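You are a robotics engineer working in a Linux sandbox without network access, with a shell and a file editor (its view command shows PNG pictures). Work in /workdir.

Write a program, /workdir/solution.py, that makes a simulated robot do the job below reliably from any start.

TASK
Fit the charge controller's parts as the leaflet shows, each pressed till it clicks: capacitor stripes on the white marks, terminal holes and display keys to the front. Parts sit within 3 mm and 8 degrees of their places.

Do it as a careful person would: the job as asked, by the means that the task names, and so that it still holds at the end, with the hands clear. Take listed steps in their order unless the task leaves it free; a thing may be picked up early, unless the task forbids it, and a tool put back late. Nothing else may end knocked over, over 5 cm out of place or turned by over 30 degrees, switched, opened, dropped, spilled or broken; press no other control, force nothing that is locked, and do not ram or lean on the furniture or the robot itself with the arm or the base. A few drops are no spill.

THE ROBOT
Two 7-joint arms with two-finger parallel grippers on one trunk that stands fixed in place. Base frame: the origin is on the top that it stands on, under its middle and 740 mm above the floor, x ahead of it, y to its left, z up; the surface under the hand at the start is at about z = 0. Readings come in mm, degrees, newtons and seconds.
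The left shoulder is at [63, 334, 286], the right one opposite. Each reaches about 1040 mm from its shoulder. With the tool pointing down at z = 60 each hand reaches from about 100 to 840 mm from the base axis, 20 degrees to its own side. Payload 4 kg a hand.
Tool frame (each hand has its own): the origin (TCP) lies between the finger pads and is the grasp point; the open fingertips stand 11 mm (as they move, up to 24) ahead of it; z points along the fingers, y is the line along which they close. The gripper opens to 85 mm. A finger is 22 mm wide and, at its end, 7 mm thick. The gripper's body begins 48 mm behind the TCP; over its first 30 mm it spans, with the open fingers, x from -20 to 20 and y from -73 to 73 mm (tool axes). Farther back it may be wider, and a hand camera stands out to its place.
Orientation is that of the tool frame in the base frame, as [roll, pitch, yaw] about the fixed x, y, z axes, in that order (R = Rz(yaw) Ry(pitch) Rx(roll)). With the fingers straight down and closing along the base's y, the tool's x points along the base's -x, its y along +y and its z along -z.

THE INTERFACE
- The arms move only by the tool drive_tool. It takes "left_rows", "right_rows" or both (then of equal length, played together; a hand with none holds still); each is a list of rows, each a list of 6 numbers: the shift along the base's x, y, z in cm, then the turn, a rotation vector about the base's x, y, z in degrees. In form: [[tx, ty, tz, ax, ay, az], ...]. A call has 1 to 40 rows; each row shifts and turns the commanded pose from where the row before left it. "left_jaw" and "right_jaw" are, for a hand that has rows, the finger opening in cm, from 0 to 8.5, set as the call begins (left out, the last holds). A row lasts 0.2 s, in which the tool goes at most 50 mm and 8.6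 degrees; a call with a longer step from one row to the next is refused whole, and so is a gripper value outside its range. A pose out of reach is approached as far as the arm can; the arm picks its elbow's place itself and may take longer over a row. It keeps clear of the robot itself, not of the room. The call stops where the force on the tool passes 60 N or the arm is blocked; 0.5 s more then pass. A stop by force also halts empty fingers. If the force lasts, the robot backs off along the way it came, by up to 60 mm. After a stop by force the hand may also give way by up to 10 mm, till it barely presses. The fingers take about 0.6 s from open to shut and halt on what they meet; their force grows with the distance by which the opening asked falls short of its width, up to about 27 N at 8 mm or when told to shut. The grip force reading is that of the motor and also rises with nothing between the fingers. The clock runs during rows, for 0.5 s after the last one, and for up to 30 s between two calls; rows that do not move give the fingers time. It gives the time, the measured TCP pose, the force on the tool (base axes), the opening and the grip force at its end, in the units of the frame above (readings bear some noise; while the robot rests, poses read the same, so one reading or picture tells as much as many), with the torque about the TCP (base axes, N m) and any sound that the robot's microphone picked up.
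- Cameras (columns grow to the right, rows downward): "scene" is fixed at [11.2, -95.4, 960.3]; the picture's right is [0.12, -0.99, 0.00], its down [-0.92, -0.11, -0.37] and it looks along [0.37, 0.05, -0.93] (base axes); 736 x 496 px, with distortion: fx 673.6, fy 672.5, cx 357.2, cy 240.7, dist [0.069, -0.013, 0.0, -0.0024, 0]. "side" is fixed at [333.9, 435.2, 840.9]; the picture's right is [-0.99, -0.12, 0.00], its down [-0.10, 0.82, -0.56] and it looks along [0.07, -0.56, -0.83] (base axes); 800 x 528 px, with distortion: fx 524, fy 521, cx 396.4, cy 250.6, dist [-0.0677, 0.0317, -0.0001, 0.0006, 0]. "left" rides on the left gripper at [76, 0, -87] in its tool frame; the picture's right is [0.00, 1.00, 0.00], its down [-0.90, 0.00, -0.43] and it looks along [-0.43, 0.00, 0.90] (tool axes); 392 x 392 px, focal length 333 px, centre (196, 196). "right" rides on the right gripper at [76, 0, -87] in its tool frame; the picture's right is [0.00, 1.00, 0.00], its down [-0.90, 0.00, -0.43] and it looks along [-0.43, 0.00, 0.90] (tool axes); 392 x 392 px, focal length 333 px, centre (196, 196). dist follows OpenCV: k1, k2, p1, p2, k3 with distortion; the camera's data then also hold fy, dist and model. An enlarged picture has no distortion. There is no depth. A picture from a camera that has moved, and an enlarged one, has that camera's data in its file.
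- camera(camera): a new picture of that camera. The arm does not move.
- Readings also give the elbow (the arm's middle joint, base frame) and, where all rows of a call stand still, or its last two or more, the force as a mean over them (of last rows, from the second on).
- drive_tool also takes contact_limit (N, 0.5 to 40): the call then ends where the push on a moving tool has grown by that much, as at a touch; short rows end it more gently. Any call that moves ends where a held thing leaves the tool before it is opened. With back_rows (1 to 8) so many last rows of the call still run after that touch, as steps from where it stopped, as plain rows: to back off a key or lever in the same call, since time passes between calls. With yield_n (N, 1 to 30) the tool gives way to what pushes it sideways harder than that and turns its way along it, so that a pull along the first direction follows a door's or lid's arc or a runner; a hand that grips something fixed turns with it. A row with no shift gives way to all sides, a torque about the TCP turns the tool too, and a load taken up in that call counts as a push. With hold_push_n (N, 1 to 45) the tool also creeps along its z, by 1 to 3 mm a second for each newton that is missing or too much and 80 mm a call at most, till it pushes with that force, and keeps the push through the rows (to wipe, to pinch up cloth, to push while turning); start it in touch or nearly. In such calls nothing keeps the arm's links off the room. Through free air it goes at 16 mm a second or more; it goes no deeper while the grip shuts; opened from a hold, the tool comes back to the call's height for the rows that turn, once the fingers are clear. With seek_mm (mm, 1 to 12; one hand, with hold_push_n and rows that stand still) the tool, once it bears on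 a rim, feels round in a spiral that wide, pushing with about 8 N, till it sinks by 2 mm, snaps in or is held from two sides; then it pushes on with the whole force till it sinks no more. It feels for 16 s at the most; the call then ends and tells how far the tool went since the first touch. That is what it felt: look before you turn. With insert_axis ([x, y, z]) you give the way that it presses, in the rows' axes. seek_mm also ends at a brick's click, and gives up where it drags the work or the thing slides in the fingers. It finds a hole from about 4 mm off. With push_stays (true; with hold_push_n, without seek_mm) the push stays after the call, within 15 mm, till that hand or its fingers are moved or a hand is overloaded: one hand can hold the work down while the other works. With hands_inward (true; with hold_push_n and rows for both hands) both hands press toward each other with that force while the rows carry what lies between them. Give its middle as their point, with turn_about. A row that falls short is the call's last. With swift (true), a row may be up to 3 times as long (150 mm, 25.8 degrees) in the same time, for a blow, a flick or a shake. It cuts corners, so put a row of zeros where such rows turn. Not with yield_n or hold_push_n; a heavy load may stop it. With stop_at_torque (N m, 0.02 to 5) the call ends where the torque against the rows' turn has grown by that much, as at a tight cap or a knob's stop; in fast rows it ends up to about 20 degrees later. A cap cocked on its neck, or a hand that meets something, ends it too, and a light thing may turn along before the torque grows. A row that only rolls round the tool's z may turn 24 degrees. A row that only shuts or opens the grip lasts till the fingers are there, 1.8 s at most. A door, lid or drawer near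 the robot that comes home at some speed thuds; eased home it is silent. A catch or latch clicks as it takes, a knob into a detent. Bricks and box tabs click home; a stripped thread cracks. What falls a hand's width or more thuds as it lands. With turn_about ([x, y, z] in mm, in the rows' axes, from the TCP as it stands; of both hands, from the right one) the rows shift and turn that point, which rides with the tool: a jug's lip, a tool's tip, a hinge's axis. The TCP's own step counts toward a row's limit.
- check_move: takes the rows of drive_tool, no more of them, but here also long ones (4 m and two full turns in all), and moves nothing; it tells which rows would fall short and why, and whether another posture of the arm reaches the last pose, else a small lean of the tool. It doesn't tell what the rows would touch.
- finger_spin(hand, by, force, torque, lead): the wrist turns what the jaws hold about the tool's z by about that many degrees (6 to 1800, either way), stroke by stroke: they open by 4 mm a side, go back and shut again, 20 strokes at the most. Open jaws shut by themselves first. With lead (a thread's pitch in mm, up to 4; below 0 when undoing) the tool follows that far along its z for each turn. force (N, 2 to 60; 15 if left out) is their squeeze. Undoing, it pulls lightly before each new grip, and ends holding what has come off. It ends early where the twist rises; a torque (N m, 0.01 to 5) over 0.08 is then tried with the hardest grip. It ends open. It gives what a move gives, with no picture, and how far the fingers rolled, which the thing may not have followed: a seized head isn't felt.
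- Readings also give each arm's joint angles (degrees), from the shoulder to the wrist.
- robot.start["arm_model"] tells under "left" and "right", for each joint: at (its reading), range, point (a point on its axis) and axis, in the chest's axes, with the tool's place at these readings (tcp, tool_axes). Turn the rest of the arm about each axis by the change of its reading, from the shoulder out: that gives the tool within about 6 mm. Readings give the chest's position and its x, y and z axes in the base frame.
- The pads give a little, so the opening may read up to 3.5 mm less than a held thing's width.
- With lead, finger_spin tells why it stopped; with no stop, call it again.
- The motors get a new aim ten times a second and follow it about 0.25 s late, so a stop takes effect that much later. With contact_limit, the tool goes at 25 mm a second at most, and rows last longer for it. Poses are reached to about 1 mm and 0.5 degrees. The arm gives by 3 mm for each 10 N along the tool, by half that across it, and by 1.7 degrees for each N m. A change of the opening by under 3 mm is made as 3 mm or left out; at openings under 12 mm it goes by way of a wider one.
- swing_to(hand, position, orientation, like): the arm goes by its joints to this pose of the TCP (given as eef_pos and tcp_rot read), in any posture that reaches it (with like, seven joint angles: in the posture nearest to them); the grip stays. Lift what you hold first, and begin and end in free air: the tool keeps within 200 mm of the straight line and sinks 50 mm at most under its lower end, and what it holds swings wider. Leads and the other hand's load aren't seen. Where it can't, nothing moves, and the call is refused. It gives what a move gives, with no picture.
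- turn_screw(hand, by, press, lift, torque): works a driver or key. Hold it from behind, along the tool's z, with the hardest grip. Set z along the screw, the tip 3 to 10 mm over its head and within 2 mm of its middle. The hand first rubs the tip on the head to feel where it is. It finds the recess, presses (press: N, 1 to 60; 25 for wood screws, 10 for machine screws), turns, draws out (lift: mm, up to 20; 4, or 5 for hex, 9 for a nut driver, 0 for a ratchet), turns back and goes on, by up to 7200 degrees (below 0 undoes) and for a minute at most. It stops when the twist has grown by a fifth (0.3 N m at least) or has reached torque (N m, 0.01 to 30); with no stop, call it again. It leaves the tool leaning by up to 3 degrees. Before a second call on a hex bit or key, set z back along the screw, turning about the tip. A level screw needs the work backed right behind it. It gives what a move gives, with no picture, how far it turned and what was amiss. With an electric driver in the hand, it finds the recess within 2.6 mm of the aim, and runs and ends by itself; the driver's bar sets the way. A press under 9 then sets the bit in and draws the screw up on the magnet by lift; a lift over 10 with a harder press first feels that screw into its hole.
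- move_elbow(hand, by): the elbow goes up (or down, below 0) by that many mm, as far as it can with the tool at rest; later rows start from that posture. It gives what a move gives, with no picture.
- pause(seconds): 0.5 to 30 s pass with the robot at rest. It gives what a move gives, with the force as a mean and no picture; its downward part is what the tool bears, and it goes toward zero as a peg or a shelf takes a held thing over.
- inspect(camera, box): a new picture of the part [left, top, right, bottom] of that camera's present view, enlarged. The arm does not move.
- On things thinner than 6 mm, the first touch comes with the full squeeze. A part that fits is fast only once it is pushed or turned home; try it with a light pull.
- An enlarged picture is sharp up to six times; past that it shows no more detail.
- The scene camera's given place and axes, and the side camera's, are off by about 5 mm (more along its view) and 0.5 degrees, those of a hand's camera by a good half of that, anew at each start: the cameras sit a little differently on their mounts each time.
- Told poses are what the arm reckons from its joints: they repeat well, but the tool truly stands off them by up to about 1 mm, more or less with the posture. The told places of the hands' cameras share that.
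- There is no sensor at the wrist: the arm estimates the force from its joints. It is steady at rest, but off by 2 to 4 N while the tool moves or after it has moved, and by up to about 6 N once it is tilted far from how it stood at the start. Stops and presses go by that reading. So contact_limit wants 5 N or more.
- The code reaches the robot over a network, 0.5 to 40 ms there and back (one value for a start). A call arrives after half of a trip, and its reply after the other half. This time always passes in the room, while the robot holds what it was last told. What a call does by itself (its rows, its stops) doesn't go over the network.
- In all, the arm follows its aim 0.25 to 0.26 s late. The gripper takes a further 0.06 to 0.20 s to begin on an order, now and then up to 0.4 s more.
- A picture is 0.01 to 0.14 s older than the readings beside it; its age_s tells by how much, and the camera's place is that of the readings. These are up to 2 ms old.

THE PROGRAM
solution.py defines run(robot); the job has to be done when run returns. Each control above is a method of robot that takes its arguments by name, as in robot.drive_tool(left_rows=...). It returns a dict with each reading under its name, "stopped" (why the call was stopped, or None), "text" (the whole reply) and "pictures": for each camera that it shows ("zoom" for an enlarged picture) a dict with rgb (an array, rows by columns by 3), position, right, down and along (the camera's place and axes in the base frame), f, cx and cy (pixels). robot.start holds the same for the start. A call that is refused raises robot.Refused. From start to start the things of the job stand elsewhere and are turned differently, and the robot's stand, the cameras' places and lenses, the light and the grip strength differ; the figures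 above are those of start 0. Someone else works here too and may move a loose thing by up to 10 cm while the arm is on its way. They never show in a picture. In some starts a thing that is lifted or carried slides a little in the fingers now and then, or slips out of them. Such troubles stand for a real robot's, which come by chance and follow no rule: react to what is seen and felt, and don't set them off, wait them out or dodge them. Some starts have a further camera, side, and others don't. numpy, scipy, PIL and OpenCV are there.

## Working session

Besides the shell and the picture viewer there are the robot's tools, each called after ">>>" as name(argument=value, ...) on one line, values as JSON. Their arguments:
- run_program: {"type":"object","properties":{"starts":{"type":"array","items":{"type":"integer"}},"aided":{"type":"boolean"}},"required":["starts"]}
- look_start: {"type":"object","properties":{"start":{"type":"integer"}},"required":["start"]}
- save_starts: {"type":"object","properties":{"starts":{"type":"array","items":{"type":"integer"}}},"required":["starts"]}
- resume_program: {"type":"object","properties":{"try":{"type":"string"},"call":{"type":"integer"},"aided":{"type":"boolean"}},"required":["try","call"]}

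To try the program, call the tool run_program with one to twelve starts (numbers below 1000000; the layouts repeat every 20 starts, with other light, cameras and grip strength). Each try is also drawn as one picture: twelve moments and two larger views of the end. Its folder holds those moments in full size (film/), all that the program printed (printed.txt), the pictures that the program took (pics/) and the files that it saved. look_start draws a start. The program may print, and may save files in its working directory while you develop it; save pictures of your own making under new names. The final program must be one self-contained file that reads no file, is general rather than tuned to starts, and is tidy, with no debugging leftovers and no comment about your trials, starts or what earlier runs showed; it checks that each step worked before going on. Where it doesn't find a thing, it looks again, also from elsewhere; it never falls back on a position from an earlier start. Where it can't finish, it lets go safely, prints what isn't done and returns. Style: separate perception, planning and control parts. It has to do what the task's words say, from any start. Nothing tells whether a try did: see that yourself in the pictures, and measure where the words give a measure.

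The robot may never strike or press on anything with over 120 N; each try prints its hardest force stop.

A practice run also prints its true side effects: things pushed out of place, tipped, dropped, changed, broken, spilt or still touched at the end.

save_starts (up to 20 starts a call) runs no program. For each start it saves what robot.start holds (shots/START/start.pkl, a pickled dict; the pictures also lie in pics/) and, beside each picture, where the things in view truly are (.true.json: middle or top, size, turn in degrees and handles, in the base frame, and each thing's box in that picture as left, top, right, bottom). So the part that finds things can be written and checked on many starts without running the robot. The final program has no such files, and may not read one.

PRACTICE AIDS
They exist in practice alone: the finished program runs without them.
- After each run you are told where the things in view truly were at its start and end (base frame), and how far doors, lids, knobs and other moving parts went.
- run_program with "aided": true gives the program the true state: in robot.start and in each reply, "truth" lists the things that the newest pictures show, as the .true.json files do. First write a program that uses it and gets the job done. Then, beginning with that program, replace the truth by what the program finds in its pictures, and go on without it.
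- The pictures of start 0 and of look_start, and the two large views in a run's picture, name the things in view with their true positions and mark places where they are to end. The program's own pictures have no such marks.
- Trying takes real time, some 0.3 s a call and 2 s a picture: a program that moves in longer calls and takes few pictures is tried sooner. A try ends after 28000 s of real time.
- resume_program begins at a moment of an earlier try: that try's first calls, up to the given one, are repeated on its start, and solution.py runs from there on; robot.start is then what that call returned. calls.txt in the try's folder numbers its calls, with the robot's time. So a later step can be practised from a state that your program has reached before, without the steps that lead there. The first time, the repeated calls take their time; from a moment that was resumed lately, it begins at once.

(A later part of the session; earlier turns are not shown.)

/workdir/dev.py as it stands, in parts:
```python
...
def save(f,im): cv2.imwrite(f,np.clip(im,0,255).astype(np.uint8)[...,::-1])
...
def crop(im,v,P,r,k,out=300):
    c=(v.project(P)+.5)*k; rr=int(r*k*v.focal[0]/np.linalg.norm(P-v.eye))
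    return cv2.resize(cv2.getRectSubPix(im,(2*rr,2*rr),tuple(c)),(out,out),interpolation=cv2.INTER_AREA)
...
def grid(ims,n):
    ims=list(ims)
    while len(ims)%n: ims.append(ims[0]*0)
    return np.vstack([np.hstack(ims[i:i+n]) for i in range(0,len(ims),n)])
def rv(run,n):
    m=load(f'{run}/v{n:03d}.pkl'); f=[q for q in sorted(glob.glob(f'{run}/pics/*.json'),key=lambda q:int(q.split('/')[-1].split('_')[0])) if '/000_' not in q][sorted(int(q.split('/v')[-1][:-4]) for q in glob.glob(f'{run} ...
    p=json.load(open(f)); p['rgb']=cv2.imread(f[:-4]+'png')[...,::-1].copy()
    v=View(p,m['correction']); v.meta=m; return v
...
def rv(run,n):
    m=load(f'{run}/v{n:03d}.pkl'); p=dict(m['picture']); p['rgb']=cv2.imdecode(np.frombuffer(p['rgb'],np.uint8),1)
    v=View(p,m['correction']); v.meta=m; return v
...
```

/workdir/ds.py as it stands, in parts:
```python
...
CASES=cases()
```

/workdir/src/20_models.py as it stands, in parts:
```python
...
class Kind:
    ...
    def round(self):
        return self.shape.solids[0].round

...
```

```bash
cd /workdir && cat dbg.py dev.py ds.py exp4.py mock.py ed.py sm.py
```

```text
import pickle, sys
np.set_printoptions(precision=2,suppress=True,linewidth=200)
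LOG=open('log.txt','w'); CALLS=[0]; NOTES=[]
HELD=[None]; LAST=[None]
def note(*a):
    if a[0] in('REF','CUR'): HELD[0]=a[1]; a=a[:1]
    s=' '.join(f'{x:.2f}' if isinstance(x,float) else str(x) for x in a); LOG.write(s+'\n'); LOG.flush(); NOTES.append(s)
    if s.startswith(('TROUBLE','REFUSED')): print(CALLS[0],[n for n in NOTES if n.startswith('=====')][-1:],s)
class Spy:
    def __init__(s,robot): s.r=robot; s.start=robot.start; s.Refused=robot.Refused
    def __getattr__(s,name):
        f=getattr(s.r,name)
        def g(**o):
            r=f(**o); CALLS[0]+=1; LAST[0]=r.get('truth')
            if name in('drive_tool','swing_to'):
                h=o.get('hand') or ('left' if 'left_rows' in o else 'right')
                ex={k:v for k,v in r.items() if not k.startswith(('left','right','chest','stopped')) and k not in('text','pictures','truth','clock','arm_model')}
                opt={k:v for k,v in o.items() if 'rows' not in k and k!='insert_axis'} if name=='drive_tool' else f"SWING to {np.round(o['position'],1)} like {np.round(o['like'])} got {np.round(r[h+'_joint angles'])} E{r[h+'_elbow']}"
                ex={k:v for k,v in ex.items() if 'so far' not in k}
                if any('leant' in k for k in ex): print(CALLS[0],ex)
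                LOG.write(f"   #{CALLS[0]} {r['clock']} {h[0]} {r[h+'_eef_pos']} {r[h+'_tcp_rot']} F{r[h+'_force']} op {r[h+'_opening']}/{r[h+'_gripper_force']} E{r[h+'_elbow'][1]} {opt or ''} {(r['stopped'] or '')[:110]} {ex or ''}\n")
            elif r.get('pictures'):
                p=dict(list(r['pictures'].values())[0]); p['rgb']=cv2.imencode('.png',np.asarray(p['rgb'],np.uint8))[1].tobytes()
                arm=JOB[0].arms.get(o.get('camera')) if JOB else None
                m=dict(picture=p,camera=o.get('camera'),correction=arm.correction if arm else np.eye(4),opening=arm.opening if arm else 0,state=state() if JOB else None,truth=r.get('truth'),held=HELD[0])
                pickle.dump(m,open(f'v{CALLS[0]:03d}.pkl','wb'))
                LOG.write(f"   #{CALLS[0]} {name} {o.get('camera')}"+(f" aim-cam {offset(View(list(r["pictures"].values())[0]).tool,arm.pose)} bias {arm.bias}" if arm else '')+'\n')
            LOG.flush()
            return r
        return g
JOB=[]
def state():
    j=JOB[0]; b=j.bench
    return dict(board=b.board.pose,trays=[t.pose for t in b.trays],parts=[(p.site and ([b.board,*b.trays].index(p.site.fixture),p.site.place),p.loose,p.fitted) for p in b.parts],bare=np.packbits(b.ground.bare),load={s:a.load and b.parts.index(a.load) for s,a in j.arms.items()},arms={s:(a.correction,a.bias.copy(),a.pose) for s,a in j.arms.items()})
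_init=Job.__init__
def init(self,robot): _init(self,robot); JOB[:]=[self]
Job.__init__=init
def study_drop(job,part):
    arm=min(job.arms.values(),key=lambda a:a.pose[2,3])
    at=arm.pose[:3,3]*(1,1,0)+(0,0,15); arm.load=None
    arm.set_jaw(85)
    for look in((300,270,25),(300,450,15)):
        try: arm.travel(looking_at(at,*look)); arm.look()
        except Setback: pass
    arm.travel(REST[arm.side]); job.robot.camera(camera='scene')
_run=run
def run(robot):
    _run(Spy(robot))
    print('clicked',sum(p.fitted for p in JOB[0].bench.parts),'rim',sum(n.startswith('rim') for n in NOTES),'calls',CALLS[0])
import glob,pickle,sys,json
exec(''.join(open(f).read() for f in sorted(glob.glob('/workdir/src/*.py'))))
np.set_printoptions(precision=2,suppress=True,linewidth=170)
def load(f): return pickle.load(open(f,'rb'))
def save(f,im): cv2.imwrite(f,np.clip(im,0,255).astype(np.uint8)[...,::-1])
HE0={'left':nudge([-0.87,-2.83,1.94,-0.07,-0.05,-0.23]),'right':nudge([1.17,0.69,-5.08,-0.13,-0.16,0])}
def ortho(views,pose,xr,yr,z=0,s=8):
    X,Y=np.meshgrid(np.arange(xr[0]*s,xr[1]*s)/s,np.arange(yr[1]*s,yr[0]*s,-1)/s)
    P=carry(pose,np.stack([X,Y,0*X+z],-1)); out=np.zeros(X.shape+(3,),np.float32)
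    for v in views:
        uv=v.project(P); m=v.inside(uv,-.5); out[m]=v.sample(uv)[m]
    return out
def overlay(e,pose,k=3,crop=None,img=None):
    v=e.view; im=cv2.resize(np.clip(v.rgb*1.25,0,255).astype(np.uint8),None,fx=k,fy=k,interpolation=cv2.INTER_CUBIC) if img is None else img
    if len(e.points):
      uv=(v.project(carry(pose,e.points))+.5)*k-.5; m=e.misses(pose); sc=v.focal[0]/np.linalg.norm(pose[:3,3]-v.eye)
      for p,w,x,d in zip(uv,e.weights,e.expected,m):
        if x<.03: continue
        c=(0,255,0) if w>.3*x and abs(d)<max(.35*sc,.8) else (255,0,255)
        cv2.circle(im,tuple(np.round(p*16).astype(int)),14,c,-1,cv2.LINE_AA,4)
    return im
def crop(im,v,P,r,k,out=300):
    c=(v.project(P)+.5)*k; rr=int(r*k*v.focal[0]/np.linalg.norm(P-v.eye))
    return cv2.resize(cv2.getRectSubPix(im,(2*rr,2*rr),tuple(c)),(out,out),interpolation=cv2.INTER_AREA)
def mosaic(fs,he):
    ps=[load(f) for f in sorted(fs)]; n=max(int(f[-5]) for f in fs)+1
    p=dict(ps[0]); p['rgb']=np.vstack([np.hstack([q['rgb'] for q in ps[i:i+n]]) for i in range(0,len(ps),n)]); return View(p,he)
def grid(ims,n):
    ims=list(ims)
    while len(ims)%n: ims.append(ims[0]*0)
    return np.vstack([np.hstack(ims[i:i+n]) for i in range(0,len(ims),n)])
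def rv(run,n):
    m=load(f'{run}/v{n:03d}.pkl'); f=[q for q in sorted(glob.glob(f'{run}/pics/*.json'),key=lambda q:int(q.split('/')[-1].split('_')[0])) if '/000_' not in q][sorted(int(q.split('/v')[-1][:-4]) for q in glob.glob(f'{run}/v*.pkl')).index(n)]
    p=json.load(open(f)); p['rgb']=cv2.imread(f[:-4]+'png')[...,::-1].copy()
    v=View(p,m['correction']); v.meta=m; return v
KINDS={k.name:k for k,_ in LEAFLET}
def wrist_angle(pose):
    x, y, _, _ = Rotation.from_matrix(pose[:3, :3]).as_quat()
    return 315 + wrapped(2 * np.degrees(np.arctan2(y, x)) - 315)

def rv(run,n):
    m=load(f'{run}/v{n:03d}.pkl'); p=dict(m['picture']); p['rgb']=cv2.imdecode(np.frombuffer(p['rgb'],np.uint8),1)
    v=View(p,m['correction']); v.meta=m; return v
def bench_from(m):
    b=Bench(); s=m['state']; b.board.pose=s['board']; F=[b.board,*b.trays]
    for t,p in zip(b.trays,s['trays']): t.pose=p
    for p,(site,loose,fitted) in zip(b.parts,s['parts']): p.site,p.loose,p.fitted=site and Site(F[site[0]],site[1]),loose,fitted
    if 'bare' in s: b.ground.bare=np.unpackbits(s['bare']).reshape(b.ground.bare.shape)>0
    return b
from dev import *
import time
def cases(pattern='runs/016_*'):
    out=[]
    for run in sorted(glob.glob(pattern)):
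        for d in load(run+'/data.pkl'):
            d['run']=run; d['kind']=Bench().parts[d['part']].kind; out.append(d)
    return out
CASES=cases()


def exp_truth(job,name,at):
    t=LAST[0] or []
    if isinstance(t,dict): t=sum([v for v in t.values() if isinstance(v,list)],[])
    known=[p.kind.middle(p.pose) for p in job.bench.parts if p.pose is not None and p.kind.name==name]+[s for n,s in STRAYS if n==name]
    c=[e for e in t if e['name']==name and all(length(np.array(e['centre'])-k)>9 for k in known)]
    return min(c,key=lambda e:length((np.array(e['centre'])-at)[:2])) if c else None
STRAYS=[]; DATA=[]
def exp_drop(job,part,seat,rng):
    plan,_=Planner(job.bench,part,job.reach).next_move(seat)
    arm=job.use(plan.side,part.pose[:3,3]); held=job.pick(arm,part,plan)
    a=raised(arm.aim,TRAVEL_HEIGHT); arm.move(a); b=raised(plan.goal@inverse(held),TRAVEL_HEIGHT)
    u=rng.uniform(.03,1.0); t=a.copy(); t[:3,3]+=u*(b[:3,3]-a[:3,3])
    if job.reach[arm.side].posture(t)[0]>30: t=b
    arm.travel(t); arm.load=None
    arm.drive([[*unit(b[:3,3]-a[:3,3])*rng.uniform(0,1.2),0,0,0]]*3+[np.zeros(6)]*3,arm.opening+10); arm.aim=arm.pose
    arm.set_jaw(85); at=t[:3,3]*(1,1,0)+(0,0,15); d=dict(part=job.bench.parts.index(part),at=at,over=[],close=[])
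    arm.travel(overview(at,arm.kinematics)); job.bench.ground.note(arm.look()); d['over'].append(CALLS[0]); e=exp_truth(job,part.kind.name,at)
    if e is None:
        arm.travel(REST[arm.side]); job.robot.camera(camera='scene'); d['scene']=CALLS[0]; e=exp_truth(job,part.kind.name,at)
    d['truth']=e; note('DROP',u,e); DATA.append(d)
    if e:
        c=np.array(e['centre'],float); STRAYS.append((part.kind.name,c)); c=c+rng.uniform(-4,4,3)
        side=arm.side if not is_foreign(arm.kinematics,c) else 'left' if c[1]>-60 else 'right'
        arm=job.use(side,c); arm.travel(raised(arm.aim,125)) if arm.aim[2,3]<120 else 0; arm.set_jaw(85)
        for tool in viewpoints(c,Relief(job.bench),arm.kinematics,4):
            arm.travel(tool); arm.look(c,42); d['close'].append(CALLS[0])
    pickle.dump(DATA,open('data.pkl','wb'))
def run(robot):
    job=Job(Spy(robot)); job.survey(); rng=np.random.default_rng(int(abs(robot.start['pictures']['scene']['position'][0])*1000)); waiting=list(job.bench.parts)
    for kind,place in LEAFLET:
        part=next(p for p in waiting if p.kind is kind); waiting.remove(part); note('=====',kind.name); seat=Site(job.bench.board,shift(*place))
        try:
            if rng.random()<.62: exp_drop(job,part,seat,rng)
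            else:
                job.advance(part,seat)
                if not part.fitted: job.advance(part,seat)
        except Setback as t:
            note('TROUBLE',t)
            for arm in job.arms.values():
                if arm.load: arm.release()
    for arm in job.arms.values(): arm.travel(REST[arm.side])
    job.robot.camera(camera='scene'); print(len(DATA),'drops')
import os,sys
exec(open('/workdir/t9.py').read())
def painted_board():
    out=[]
    for s in BOARD.solids:
        if not s.stroke: out.append(s); continue
        x,y,z=s.pose[:3,3]; a,b=s.half[:2]
        if s.round and a>3: out+=[spot(x,y,.0,2*a+.7,WHITE),spot(x,y,.03,2*a-.7,LACQUER)]
        elif not s.round: out+=[patch(x+i*a,y,0,.7,2*b,WHITE) for i in(1,-1)]+[patch(x,y+i*b,0,2*a,.7,WHITE) for i in(1,-1)]
    return Shape(out)
PB=painted_board()
class Mock:
    class Refused(Exception): pass
    def __init__(s,i,drop=None,done=0):
        s.start=load(f'/workdir/shots/{i}/start.pkl'); s.b,s.K=bench_of(i) if os.chdir('/workdir') is None else 0
        s.T={k:View(s.start['pictures'][k]).tool for k in REST}; s.bias={k:s.T[k][:3,3]-s.start[k+'_eef_pos'] for k in REST}
        s.q={k:np.array(s.start[k+'_joint angles']) for k in REST}; s.op={k:85. for k in REST}; s.hold={}; s.t=0; s.drop=drop or {}; s.heard=None
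    def reply(s,stopped=None):
        for k,(p,h) in s.hold.items(): p.put(s.T[k]@h)
        r=dict(stopped=stopped,clock=s.t,text='',pictures={},heard=s.heard); s.heard=None; s.t+=1
        for k in REST: r.update({k+'_eef_pos':np.round(s.T[k][:3,3]-s.bias[k],1).tolist(),k+'_tcp_rot':np.round(Rotation.from_matrix(s.T[k][:3,:3]).as_euler('xyz',degrees=True),2).tolist(),k+'_opening':s.op[k],k+'_joint angles':s.q[k].tolist(),k+'_force':[0,0,0],k+'_gripper_force':0,k+'_elbow':[0,0,0]})
        return r
    def swing_to(s,hand,position,orientation,like):
        s.T[hand]=shift(*position+s.bias[hand]); s.T[hand][:3,:3]=Rotation.from_euler('xyz',orientation,degrees=True).as_matrix(); s.q[hand]=np.array(like)
        if hand in s.hold and s.hold[hand][0].kind.name in s.drop:
            p,_=s.hold.pop(hand); p.put(s.drop.pop(p.kind.name)); s.op[hand]=0.; return s.reply('left')
        return s.reply()
    def site(s,p,P):
        for st in [Site(s.b.board,shift(*pl)) for k,pl in LEAFLET if k is p.kind]+[p.slot]:
            o=min((offset(t,P) for t in replace(p.kind,period=180).turns(st.pose)),key=lambda o:length(o[3:])); t=P@inverse(nudge(o))
            if length(o[:2])<1.2 and length(o[3:5])<5 and (abs(o[5])<10 or p.kind is KNOB) and o[2]<p.kind.lead: return Site(st.fixture,inverse(st.fixture.pose)@t),o[2]
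        return None,0
    def drive_tool(s,**o):
        k='left' if 'left_rows' in o else 'right'; jaw=o.get(k+'_jaw')
        if jaw is not None:
            jaw*=10
            if k in s.hold and jaw>s.op[k]:
                p,h=s.hold.pop(k); P=s.T[k]@h; st,_=s.site(p,P)
                if st: p.site=st
                else:
                    R=max(rests(p.kind),key=lambda R:R[2,:3]@P[2,:3]); sw=np.degrees(np.cross(P[:3,:3]@R[2,:3],UP)); Q=turn(*sw)@P; Q[:3,3]=P[:3,3]; Q[2,3]=R[2,3]; p.put(Q); print('  mock: laid at',Q[:3,3],lean(Q),'from z',carry(P,p.kind.shape.corners)[:,2].min())
            if k not in s.hold:
                for p in s.b.parts:
                    c=carry(inverse(s.T[k])@p.pose,np.concatenate(p.kind.shape.hulls[:1] if p.kind is not DISPLAY else p.kind.shape.hulls[1:2]) if p.kind not in(CHOKE,HEAT_SINK) else p.kind.shape.corners[(18 if p.kind is CHOKE else 0):])
                    if c[:,0].min()<11 and c[:,0].max()>-11 and c[:,2].min()<24 and np.abs(c[:,1]).max()<s.op[k]/2+1 and jaw<np.ptp(c[:,1]) and not p.fitted:
                        s.hold[k]=p,squeezed(p.kind,inverse(s.T[k])@p.pose); jaw=min(p.kind.size,key=lambda w:abs(w-np.ptp(c[:,1]))); break
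                s.op[k]=float(jaw)
        for r in o[k+'_rows']:
            T=turn(*r[3:])@s.T[k]; T[:3,3]=s.T[k][:3,3]+np.array(r[:3])*10; s.T[k]=T
            if k in s.hold and o.get('contact_limit') and r[2]<0:
                p,h=s.hold[k]; st,z=s.site(p,T@h)
                if st and z<1: s.T[k]=shift(z=1-z)@T; return s.reply('touch')
                c=carry(T@h,p.kind.shape.corners); gap=Relief(s.b,p).clearance(c)
                if not st and gap<0 and (gap<-3 or c[:,2].min()<5): return s.reply('touch')
        if k in s.hold and o.get('hold_push_n',0)>17:
            p,h=s.hold[k]; st,z=s.site(p,s.T[k]@h)
            if st and st.fixture is s.b.board and z>.5: s.T[k]=shift(z=-z)@s.T[k]; s.heard='snap'; p.fitted=True
        elif o.get('hold_push_n',0)>17:
            for p in s.b.parts:
                if p.site and not p.fitted and p.site.fixture is s.b.board and length((p.pose[:3,3]-s.T[k][:3,3])[:2])<6: s.heard='snap'; p.fitted=True
        return s.reply()
    def camera(s,camera): return s.inspect(camera,None)
    def inspect(s,camera,box):
        p=dict(s.start['pictures'][camera]); h,w=p['rgb'].shape[:2]
        if camera in REST:
            C=s.T[camera]@CAMERA_MOUNT; p.update(position=C[:3,3],right=C[:3,0],down=C[:3,1],along=C[:3,2])
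        if box: z=w/(box[2]-box[0]); p.update(f=p['f']*z,cx=(p['cx']-box[0])*z,cy=(p['cy']-box[1])*z)
        v=View(p); th=[(PB if a is BOARD else a,b) for a,b in s.b.things()]+([(gripper_shape(s.op[camera]),s.T[camera])] if camera in REST else [])
        px=np.stack(np.meshgrid(np.arange(w),np.arange(h)),-1).astype(float); im=np.zeros((h,w,3)); ends=[v.project(carry(b,a.corners)) for a,b in th]
        for y in range(0,h,98):
            for x in range(0,w,98):
                near=[t for t,e in zip(th,ends) if (e.max(0)>(x-9,y-9)).all() and (e.min(0)<(x+107,y+107)).all()] or th[1:2]; q=px[y:y+98,x:x+98]
                im[y:y+98,x:x+98]=Scene(near).paint(v.eye,v.rays(q).reshape(-1,3))[0].reshape(q.shape[:2]+(3,))
        p['rgb']=np.clip(cv2.GaussianBlur(im,(0,0),.7)+np.random.randn(h,w,3)*1.5,0,255).astype(np.uint8)
        r=s.reply(); r['pictures']={camera:p}; return r
exec(open('/workdir/dbg.py').read())
if __name__=='__main__':
    m=Mock(int(sys.argv[1])); os.makedirs('/workdir/runs/mock',exist_ok=True); os.chdir('/workdir/runs/mock'); LOG=open('log.txt','w'); run(m)
    print([p.kind.name for p in m.b.parts if not p.fitted])
def sub(f,a,b):
    f='src/'+f if not f.startswith(('dbg','dev')) else f
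    s=open(f).read(); assert a in s,(f,a); open(f,'w').write(s.replace(a,b))
def cut(f,a,b,new):
    f='src/'+f if not f.startswith(('dbg','dev')) else f
    s=open(f).read(); i=s.index(a); j=s.index(b,i) if b else len(s); open(f,'w').write(s[:i]+new+s[j:])
import sys,re
for run in sys.argv[1:]:
    print('##',run); cur=None; n=0
    for l in open(run+'/log.txt'):
        l=l.strip()
        m=re.match(r'#(\d+)',l)
        if m: n=m.group(1); continue
        w=l.split()
        if not w: continue
        v=[float(x) for x in re.findall(r'-?\d+\.\d*',l)]
        if w[0]=='=====':
            if cur: print(cur)
            cur=f'{n:>3} {w[1][:5]:5}'; continue
        if cur is None: continue
        if w[0]=='above': cur+=f' ab{v[-1]:.2f}'+(f'({v[0]:.0f},{v[1]:.0f})' if max(abs(v[0]),abs(v[1]))>2.5 else '')
        elif w[0]=='at': cur+=f' at{v[-1]:.2f}'
        elif w[0]=='hand': cur+=f' H{n}({v[0]:.1f},{v[1]:.1f},{v[2]:.1f}|{v[3]:.0f},{v[4]:.0f}){v[-1]:.2f}' if max(map(abs,v[:6]))>.7 else ''
        elif w[0]=='touch': cur+=f' T({v[0]:.1f},{v[1]:.1f},{v[2]:.1f})'
        elif w[0] in('rim','seek'): cur+=f' {w[0][0]}{v[0]:.1f}'
        elif w[0]=='push': cur+=f' {w[1]}:{v[0]:.1f}'+('!' if w[-1]=='True' else '')
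        elif w[0]=='seated': cur+=f' S{v[2]:.1f}/{v[-1]:.2f}'
        elif w[0]=='TROUBLE': cur+=' '+l[:40]
    print(cur)
```

```bash
cd /workdir && nproc && free -g && cat > u1.py <<'EOF'
from ds import *
for i,d in enumerate(CASES):
    t=d['truth']
    print(i,d['run'][-2:],d['kind'].name[:10],t and np.round(t['centre']),t and {k:v for k,v in t.items() if k not in('name','centre','box')} if i<2 else t and (t['yaw'],t['tilt'] if 'tilt' in t else ''),len(d['close']),end=' | ' if i%3<2 else '\n')
ims=[]
for d in CASES[:48]:
    if d['close']: ims.append(cv2.resize(rv(d['run'],d['close'][0]).rgb,(190,190),interpolation=cv2.INTER_AREA))
    else: ims.append(np.zeros((190,190,3),np.float32))
    cv2.putText(ims[-1],str(len(ims)-1),(2,14),0,.5,(255,255,255))
save('/tmp/a.png',grid(ims,8))
EOF
python3 u1.py
```

```text
2
               total        used        free      shared  buff/cache   available
Mem:               3           0           3           0           0           3
Swap:              0           0           0
0 40 red fuse [ 364. -254.   22.] {'size': [19.0, 5.0, 19.0], 'yaw': -163.0, 'tilt': 90, 'foot_top_z': [12.0, 31.0]} 4 | 1 40 green term [289. 168.  11.] {'size': [20.0, 13.0, 22.0], 'yaw': -169.0, 'tilt': 180, 'foot_top_z': [0.0, 22.0]} 4 | 2 40 blue termi [311. 160.  23.] (-82.0, 0) 4
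3 40 ring choke [ 410. -451.   13.] (-100.0, 89) 4 | 4 40 heat sink [ 390. -111.   43.] (-90.0, 0) 4 | 5 40 heat sink [ 414. -182.   12.] (91.0, 90) 4
6 40 capacitor [394. 147.  21.] (-80.0, 90) 4 | 7 40 capacitor [428. 130.  21.] (99.0, 90) 4 | 8 40 capacitor [ 411. -116.   17.] (-90.0, 12) 4
9 41 red fuse [ 238. -280.   15.] (-119.0, 90) 4 | 10 41 buzzer [ 378. -186.    7.] (-13.0, 90) 4 | 11 41 grey termi [ 214. -189.   11.] (62.0, 180) 4
12 41 blue termi [206. 181.  23.] (-81.0, 0) 4 | 13 41 ring choke [ 252. -270.   26.] (55.0, 107) 4 | 14 41 capacitor [432.  17.  17.] (-94.0, 180) 3
15 41 capacitor None None 0 | 16 42 yellow fus [322. -25.  33.] (136.0, 90) 4 | 17 42 green term [308.  96.  10.] (70.0, 90) 4
18 42 grey termi [386. 236.  22.] (-110.0, 90) 4 | 19 42 menu knob [ 346. -305.   20.] (-73.0, 0) 4 | 20 42 relay [314.  92.   7.] (86.0, 90) 4
21 42 heat sink [ 510. -168.    9.] (-149.0, 90) 2 | 22 42 heat sink [ 380. -185.   15.] (90.0, 101) 4 | 23 42 capacitor [429.  64.   9.] (71.0, 90) 4
24 43 yellow fus [289. 196.  15.] (-98.0, 90) 4 | 25 43 green term [293.  26.  51.] (81.0, 0) 4 | 26 43 blue termi [295. 129.  11.] (-93.0, 0) 4
27 43 relay [337.  65.  18.] (88.0, 109) 4 | 28 43 relay [339.  80.  19.] (88.0, 147) 4 | 29 43 ring choke [ 407. -338.   25.] (-55.0, 89) 4
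30 43 heat sink [ 435. -150.   13.] (92.0, 180) 4 | 31 43 capacitor [464. 217.   9.] (-120.0, 90) 4 | 32 43 capacitor [367. 104.   9.] (81.0, 90) 4
33 44 buzzer [ 300. -219.   18.] (-121.0, 35) 4 | 34 44 display mo [ 377. -211.    8.] (-50.0, 180) 4 | 35 44 green term [344. 138.  23.] (104.0, 0) 4
36 44 blue termi [298.  -8.  65.] (-80.0, 0) 4 | 37 44 relay [336. 186.  19.] (-66.0, 90) 4 | 38 44 capacitor [365. 108.   9.] (8.0, 90) 4
39 44 capacitor [392. 144.  21.] (105.0, 90) 4 | 40 44 capacitor [ 454. -113.    9.] (-1.0, 90) 2 | 41 46 red fuse [ 288. -265.   15.] (-87.0, 90) 4
42 46 yellow fus [287. 148.   3.] (-98.0, 90) 4 | 43 46 buzzer [ 289. -183.    7.] (87.0, 90) 4 | 44 46 display mo [ 331. -327.   19.] (-90.0, 23) 4
45 46 grey termi [316.  81.   7.] (101.0, 90) 4 | 46 46 menu knob [ 284. -223.   20.] (-86.0, 0) 4 | 47 46 relay [381.   1.  37.] (127.0, 90) 4
48 46 ring choke [ 331. -280.   25.] (-92.0, 89) 4 | 49 46 heat sink [ 379. -253.   25.] (-91.0, 0) 4 | 50 46 heat sink [ 331. -186.   15.] (7.0, 163) 4
51 46 capacitor [387.  80.  17.] (83.0, 180) 4 | 52 46 capacitor [418. 129.  21.] (81.0, 90) 4 | 53 47 red fuse [261. -50.   3.] (29.0, 90) 4
54 47 buzzer [ 268. -181.   10.] (-70.0, 133) 4 | 55 47 display mo [ 365. -195.    7.] (-65.0, 8) 4 | 56 47 grey termi [370. 180.  23.] (-38.0, 0) 4
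57 47 menu knob [ 275. -231.    8.] (-136.0, 0) 4 | 58 47 relay [357.  41.  39.] (-71.0, 90) 4 | 59 47 relay [326. -41.  37.] (128.0, 90) 4
60 47 ring choke [ 257. -219.    6.] (132.0, 95) 4 | 61 47 heat sink [ 374. -314.   25.] (-132.0, 0) 4 | 62 47 heat sink [ 476. -336.    9.] (-102.0, 90) 4
63 47 capacitor [362.   7.  39.] (-74.0, 90) 4 | 64 48 yellow fus [320.  15.  33.] (-150.0, 90) 4 | 65 48 buzzer [ 311. -211.    7.] (60.0, 90) 4
66 48 green term [249. 185.   7.] (107.0, 90) 4 | 67 48 grey termi [312.   3.  40.] (-139.0, 90) 4 | 68 48 menu knob [ 292. -201.    8.] (176.0, 90) 4
69 48 relay [388. 116.  19.] (108.0, 90) 4 | 70 48 heat sink [ 370. -183.   16.] (82.0, 166) 4 | 71 48 capacitor [430.  86.   9.] (48.0, 90) 4
72 48 capacitor [ 357. -240.   13.] (62.0, 107) 4 | 73 49 red fuse [ 319. -298.   15.] (-75.0, 90) 4 | 74 49 buzzer [ 306. -112.   37.] (55.0, 180) 4
75 49 display mo [ 355. -205.   10.] (175.0, 168) 4 | 76 49 grey termi [351. 130.  23.] (-85.0, 0) 4 | 77 49 blue termi [308.  93.  11.] (-79.0, 0) 4
78 49 menu knob [ 292. -215.    8.] (-85.0, 0) 4 | 79 49 relay [365.  87.   7.] (-85.0, 90) 4 | 80 49 ring choke [ 308. -114.   41.] (156.0, 98) 4
81 49 heat sink [ 381. -278.   25.] (-75.0, 0) 4 | 82 49 heat sink [ 400. -314.   24.] (-85.0, 90) 4 | 83 49 capacitor [378. 114.   9.] (-99.0, 90) 4
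84 51 red fuse [188. -29.  10.] (176.0, 180) 4 | 85 51 yellow fus [261. -42.   3.] (-142.0, 90) 4 | 86 51 buzzer [ 254. -212.    7.] (-51.0, 90) 4
87 51 display mo [ 328. -193.    8.] (-91.0, 19) 4 | 88 51 green term [294.  29.  51.] (75.0, 0) 4 | 89 51 blue termi [321. -72.  37.] (98.0, 90) 4
90 51 menu knob [ 251. -324.   20.] (-86.0, 0) 4 | 91 51 relay [332. 115.  24.] (-108.0, 23) 4 | 92 51 ring choke [ 308. -107.   41.] (-121.0, 66) 4
93 51 capacitor [451. 213.   9.] (93.0, 90) 4 | 94 51 capacitor [446.  20.   9.] (7.0, 90) 4 | 95 51 capacitor [475. -77.   9.] (-85.0, 90) 4
```

View /tmp/a.png

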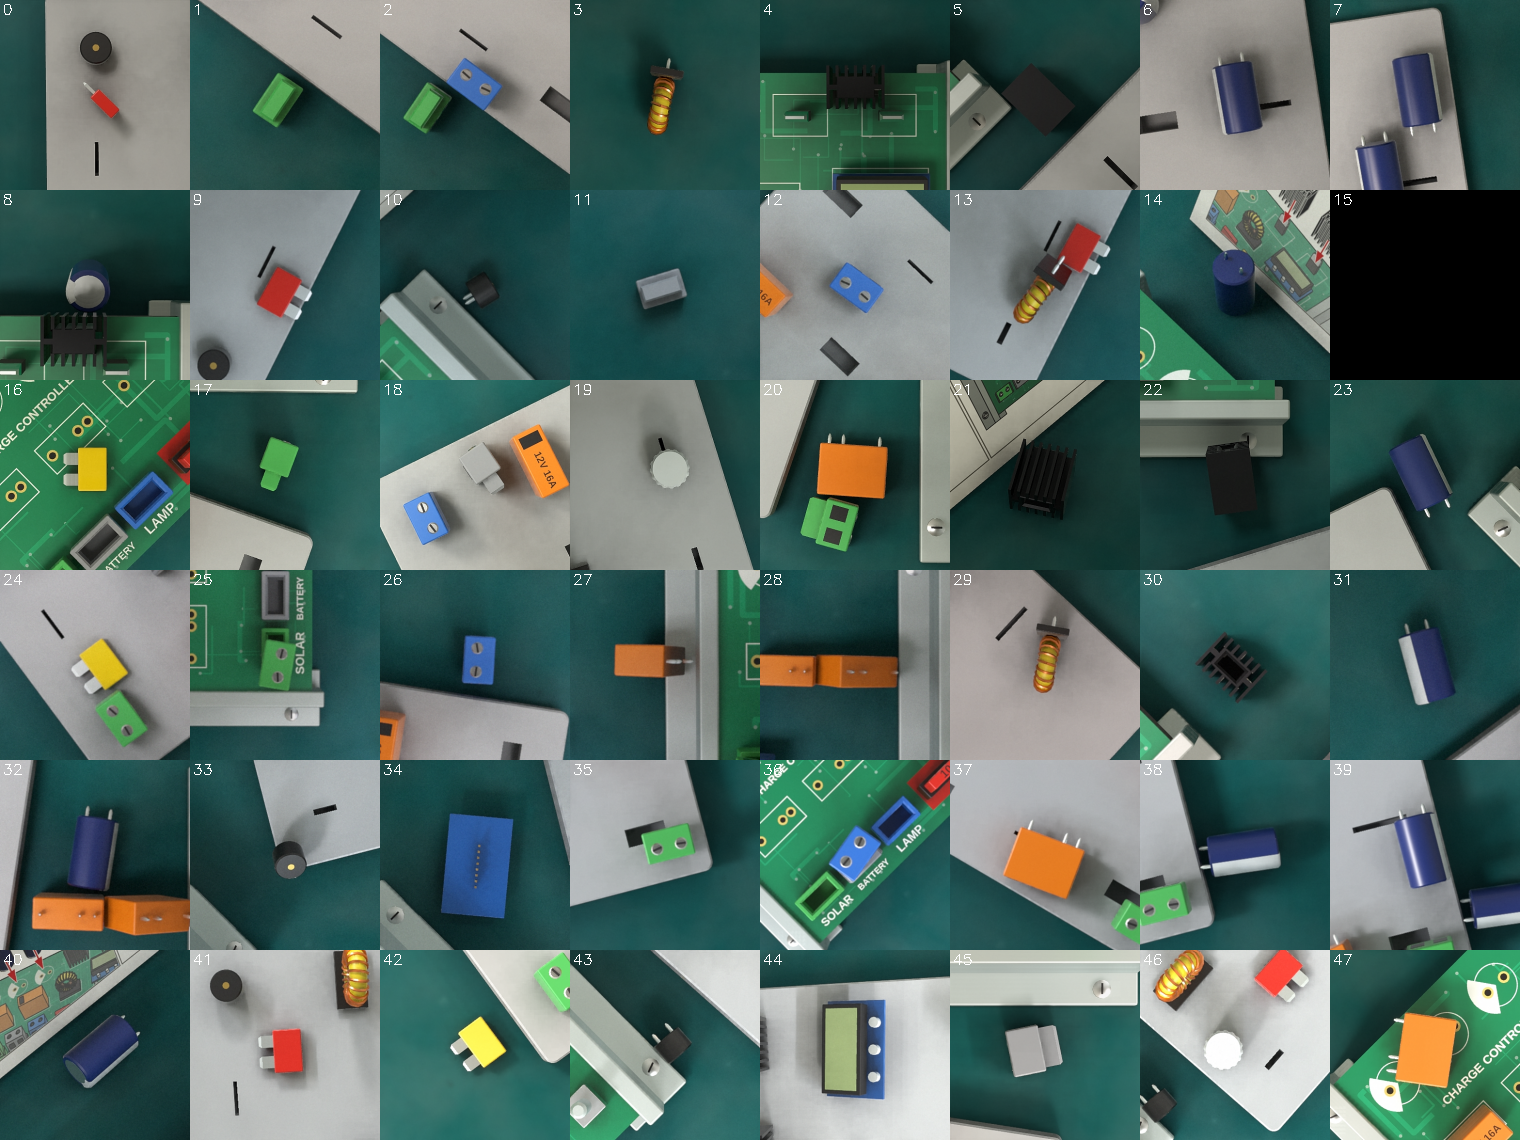

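```bash
cd /workdir && cat > u1.py <<'EOF'
from ds import *
ims=[]
for i in map(int,sys.argv[1:]):
    d=CASES[i]
    for n in (d['close']*2)[:4]:
        v=rv(d['run'],n); ims.append(crop(np.clip(255*(v.rgb/255)**.75,0,255).astype(np.uint8),v,np.array(d['truth']['centre'],float),24,1,190))
        cv2.putText(ims[-1],str(i),(2,14),0,.5,(255,255,255))
save('/tmp/a.png',grid(ims,8))
EOF
python3 u1.py 30 5 50 82 68 57 34 75 60 3 74 86
```

```text
(no output)
```

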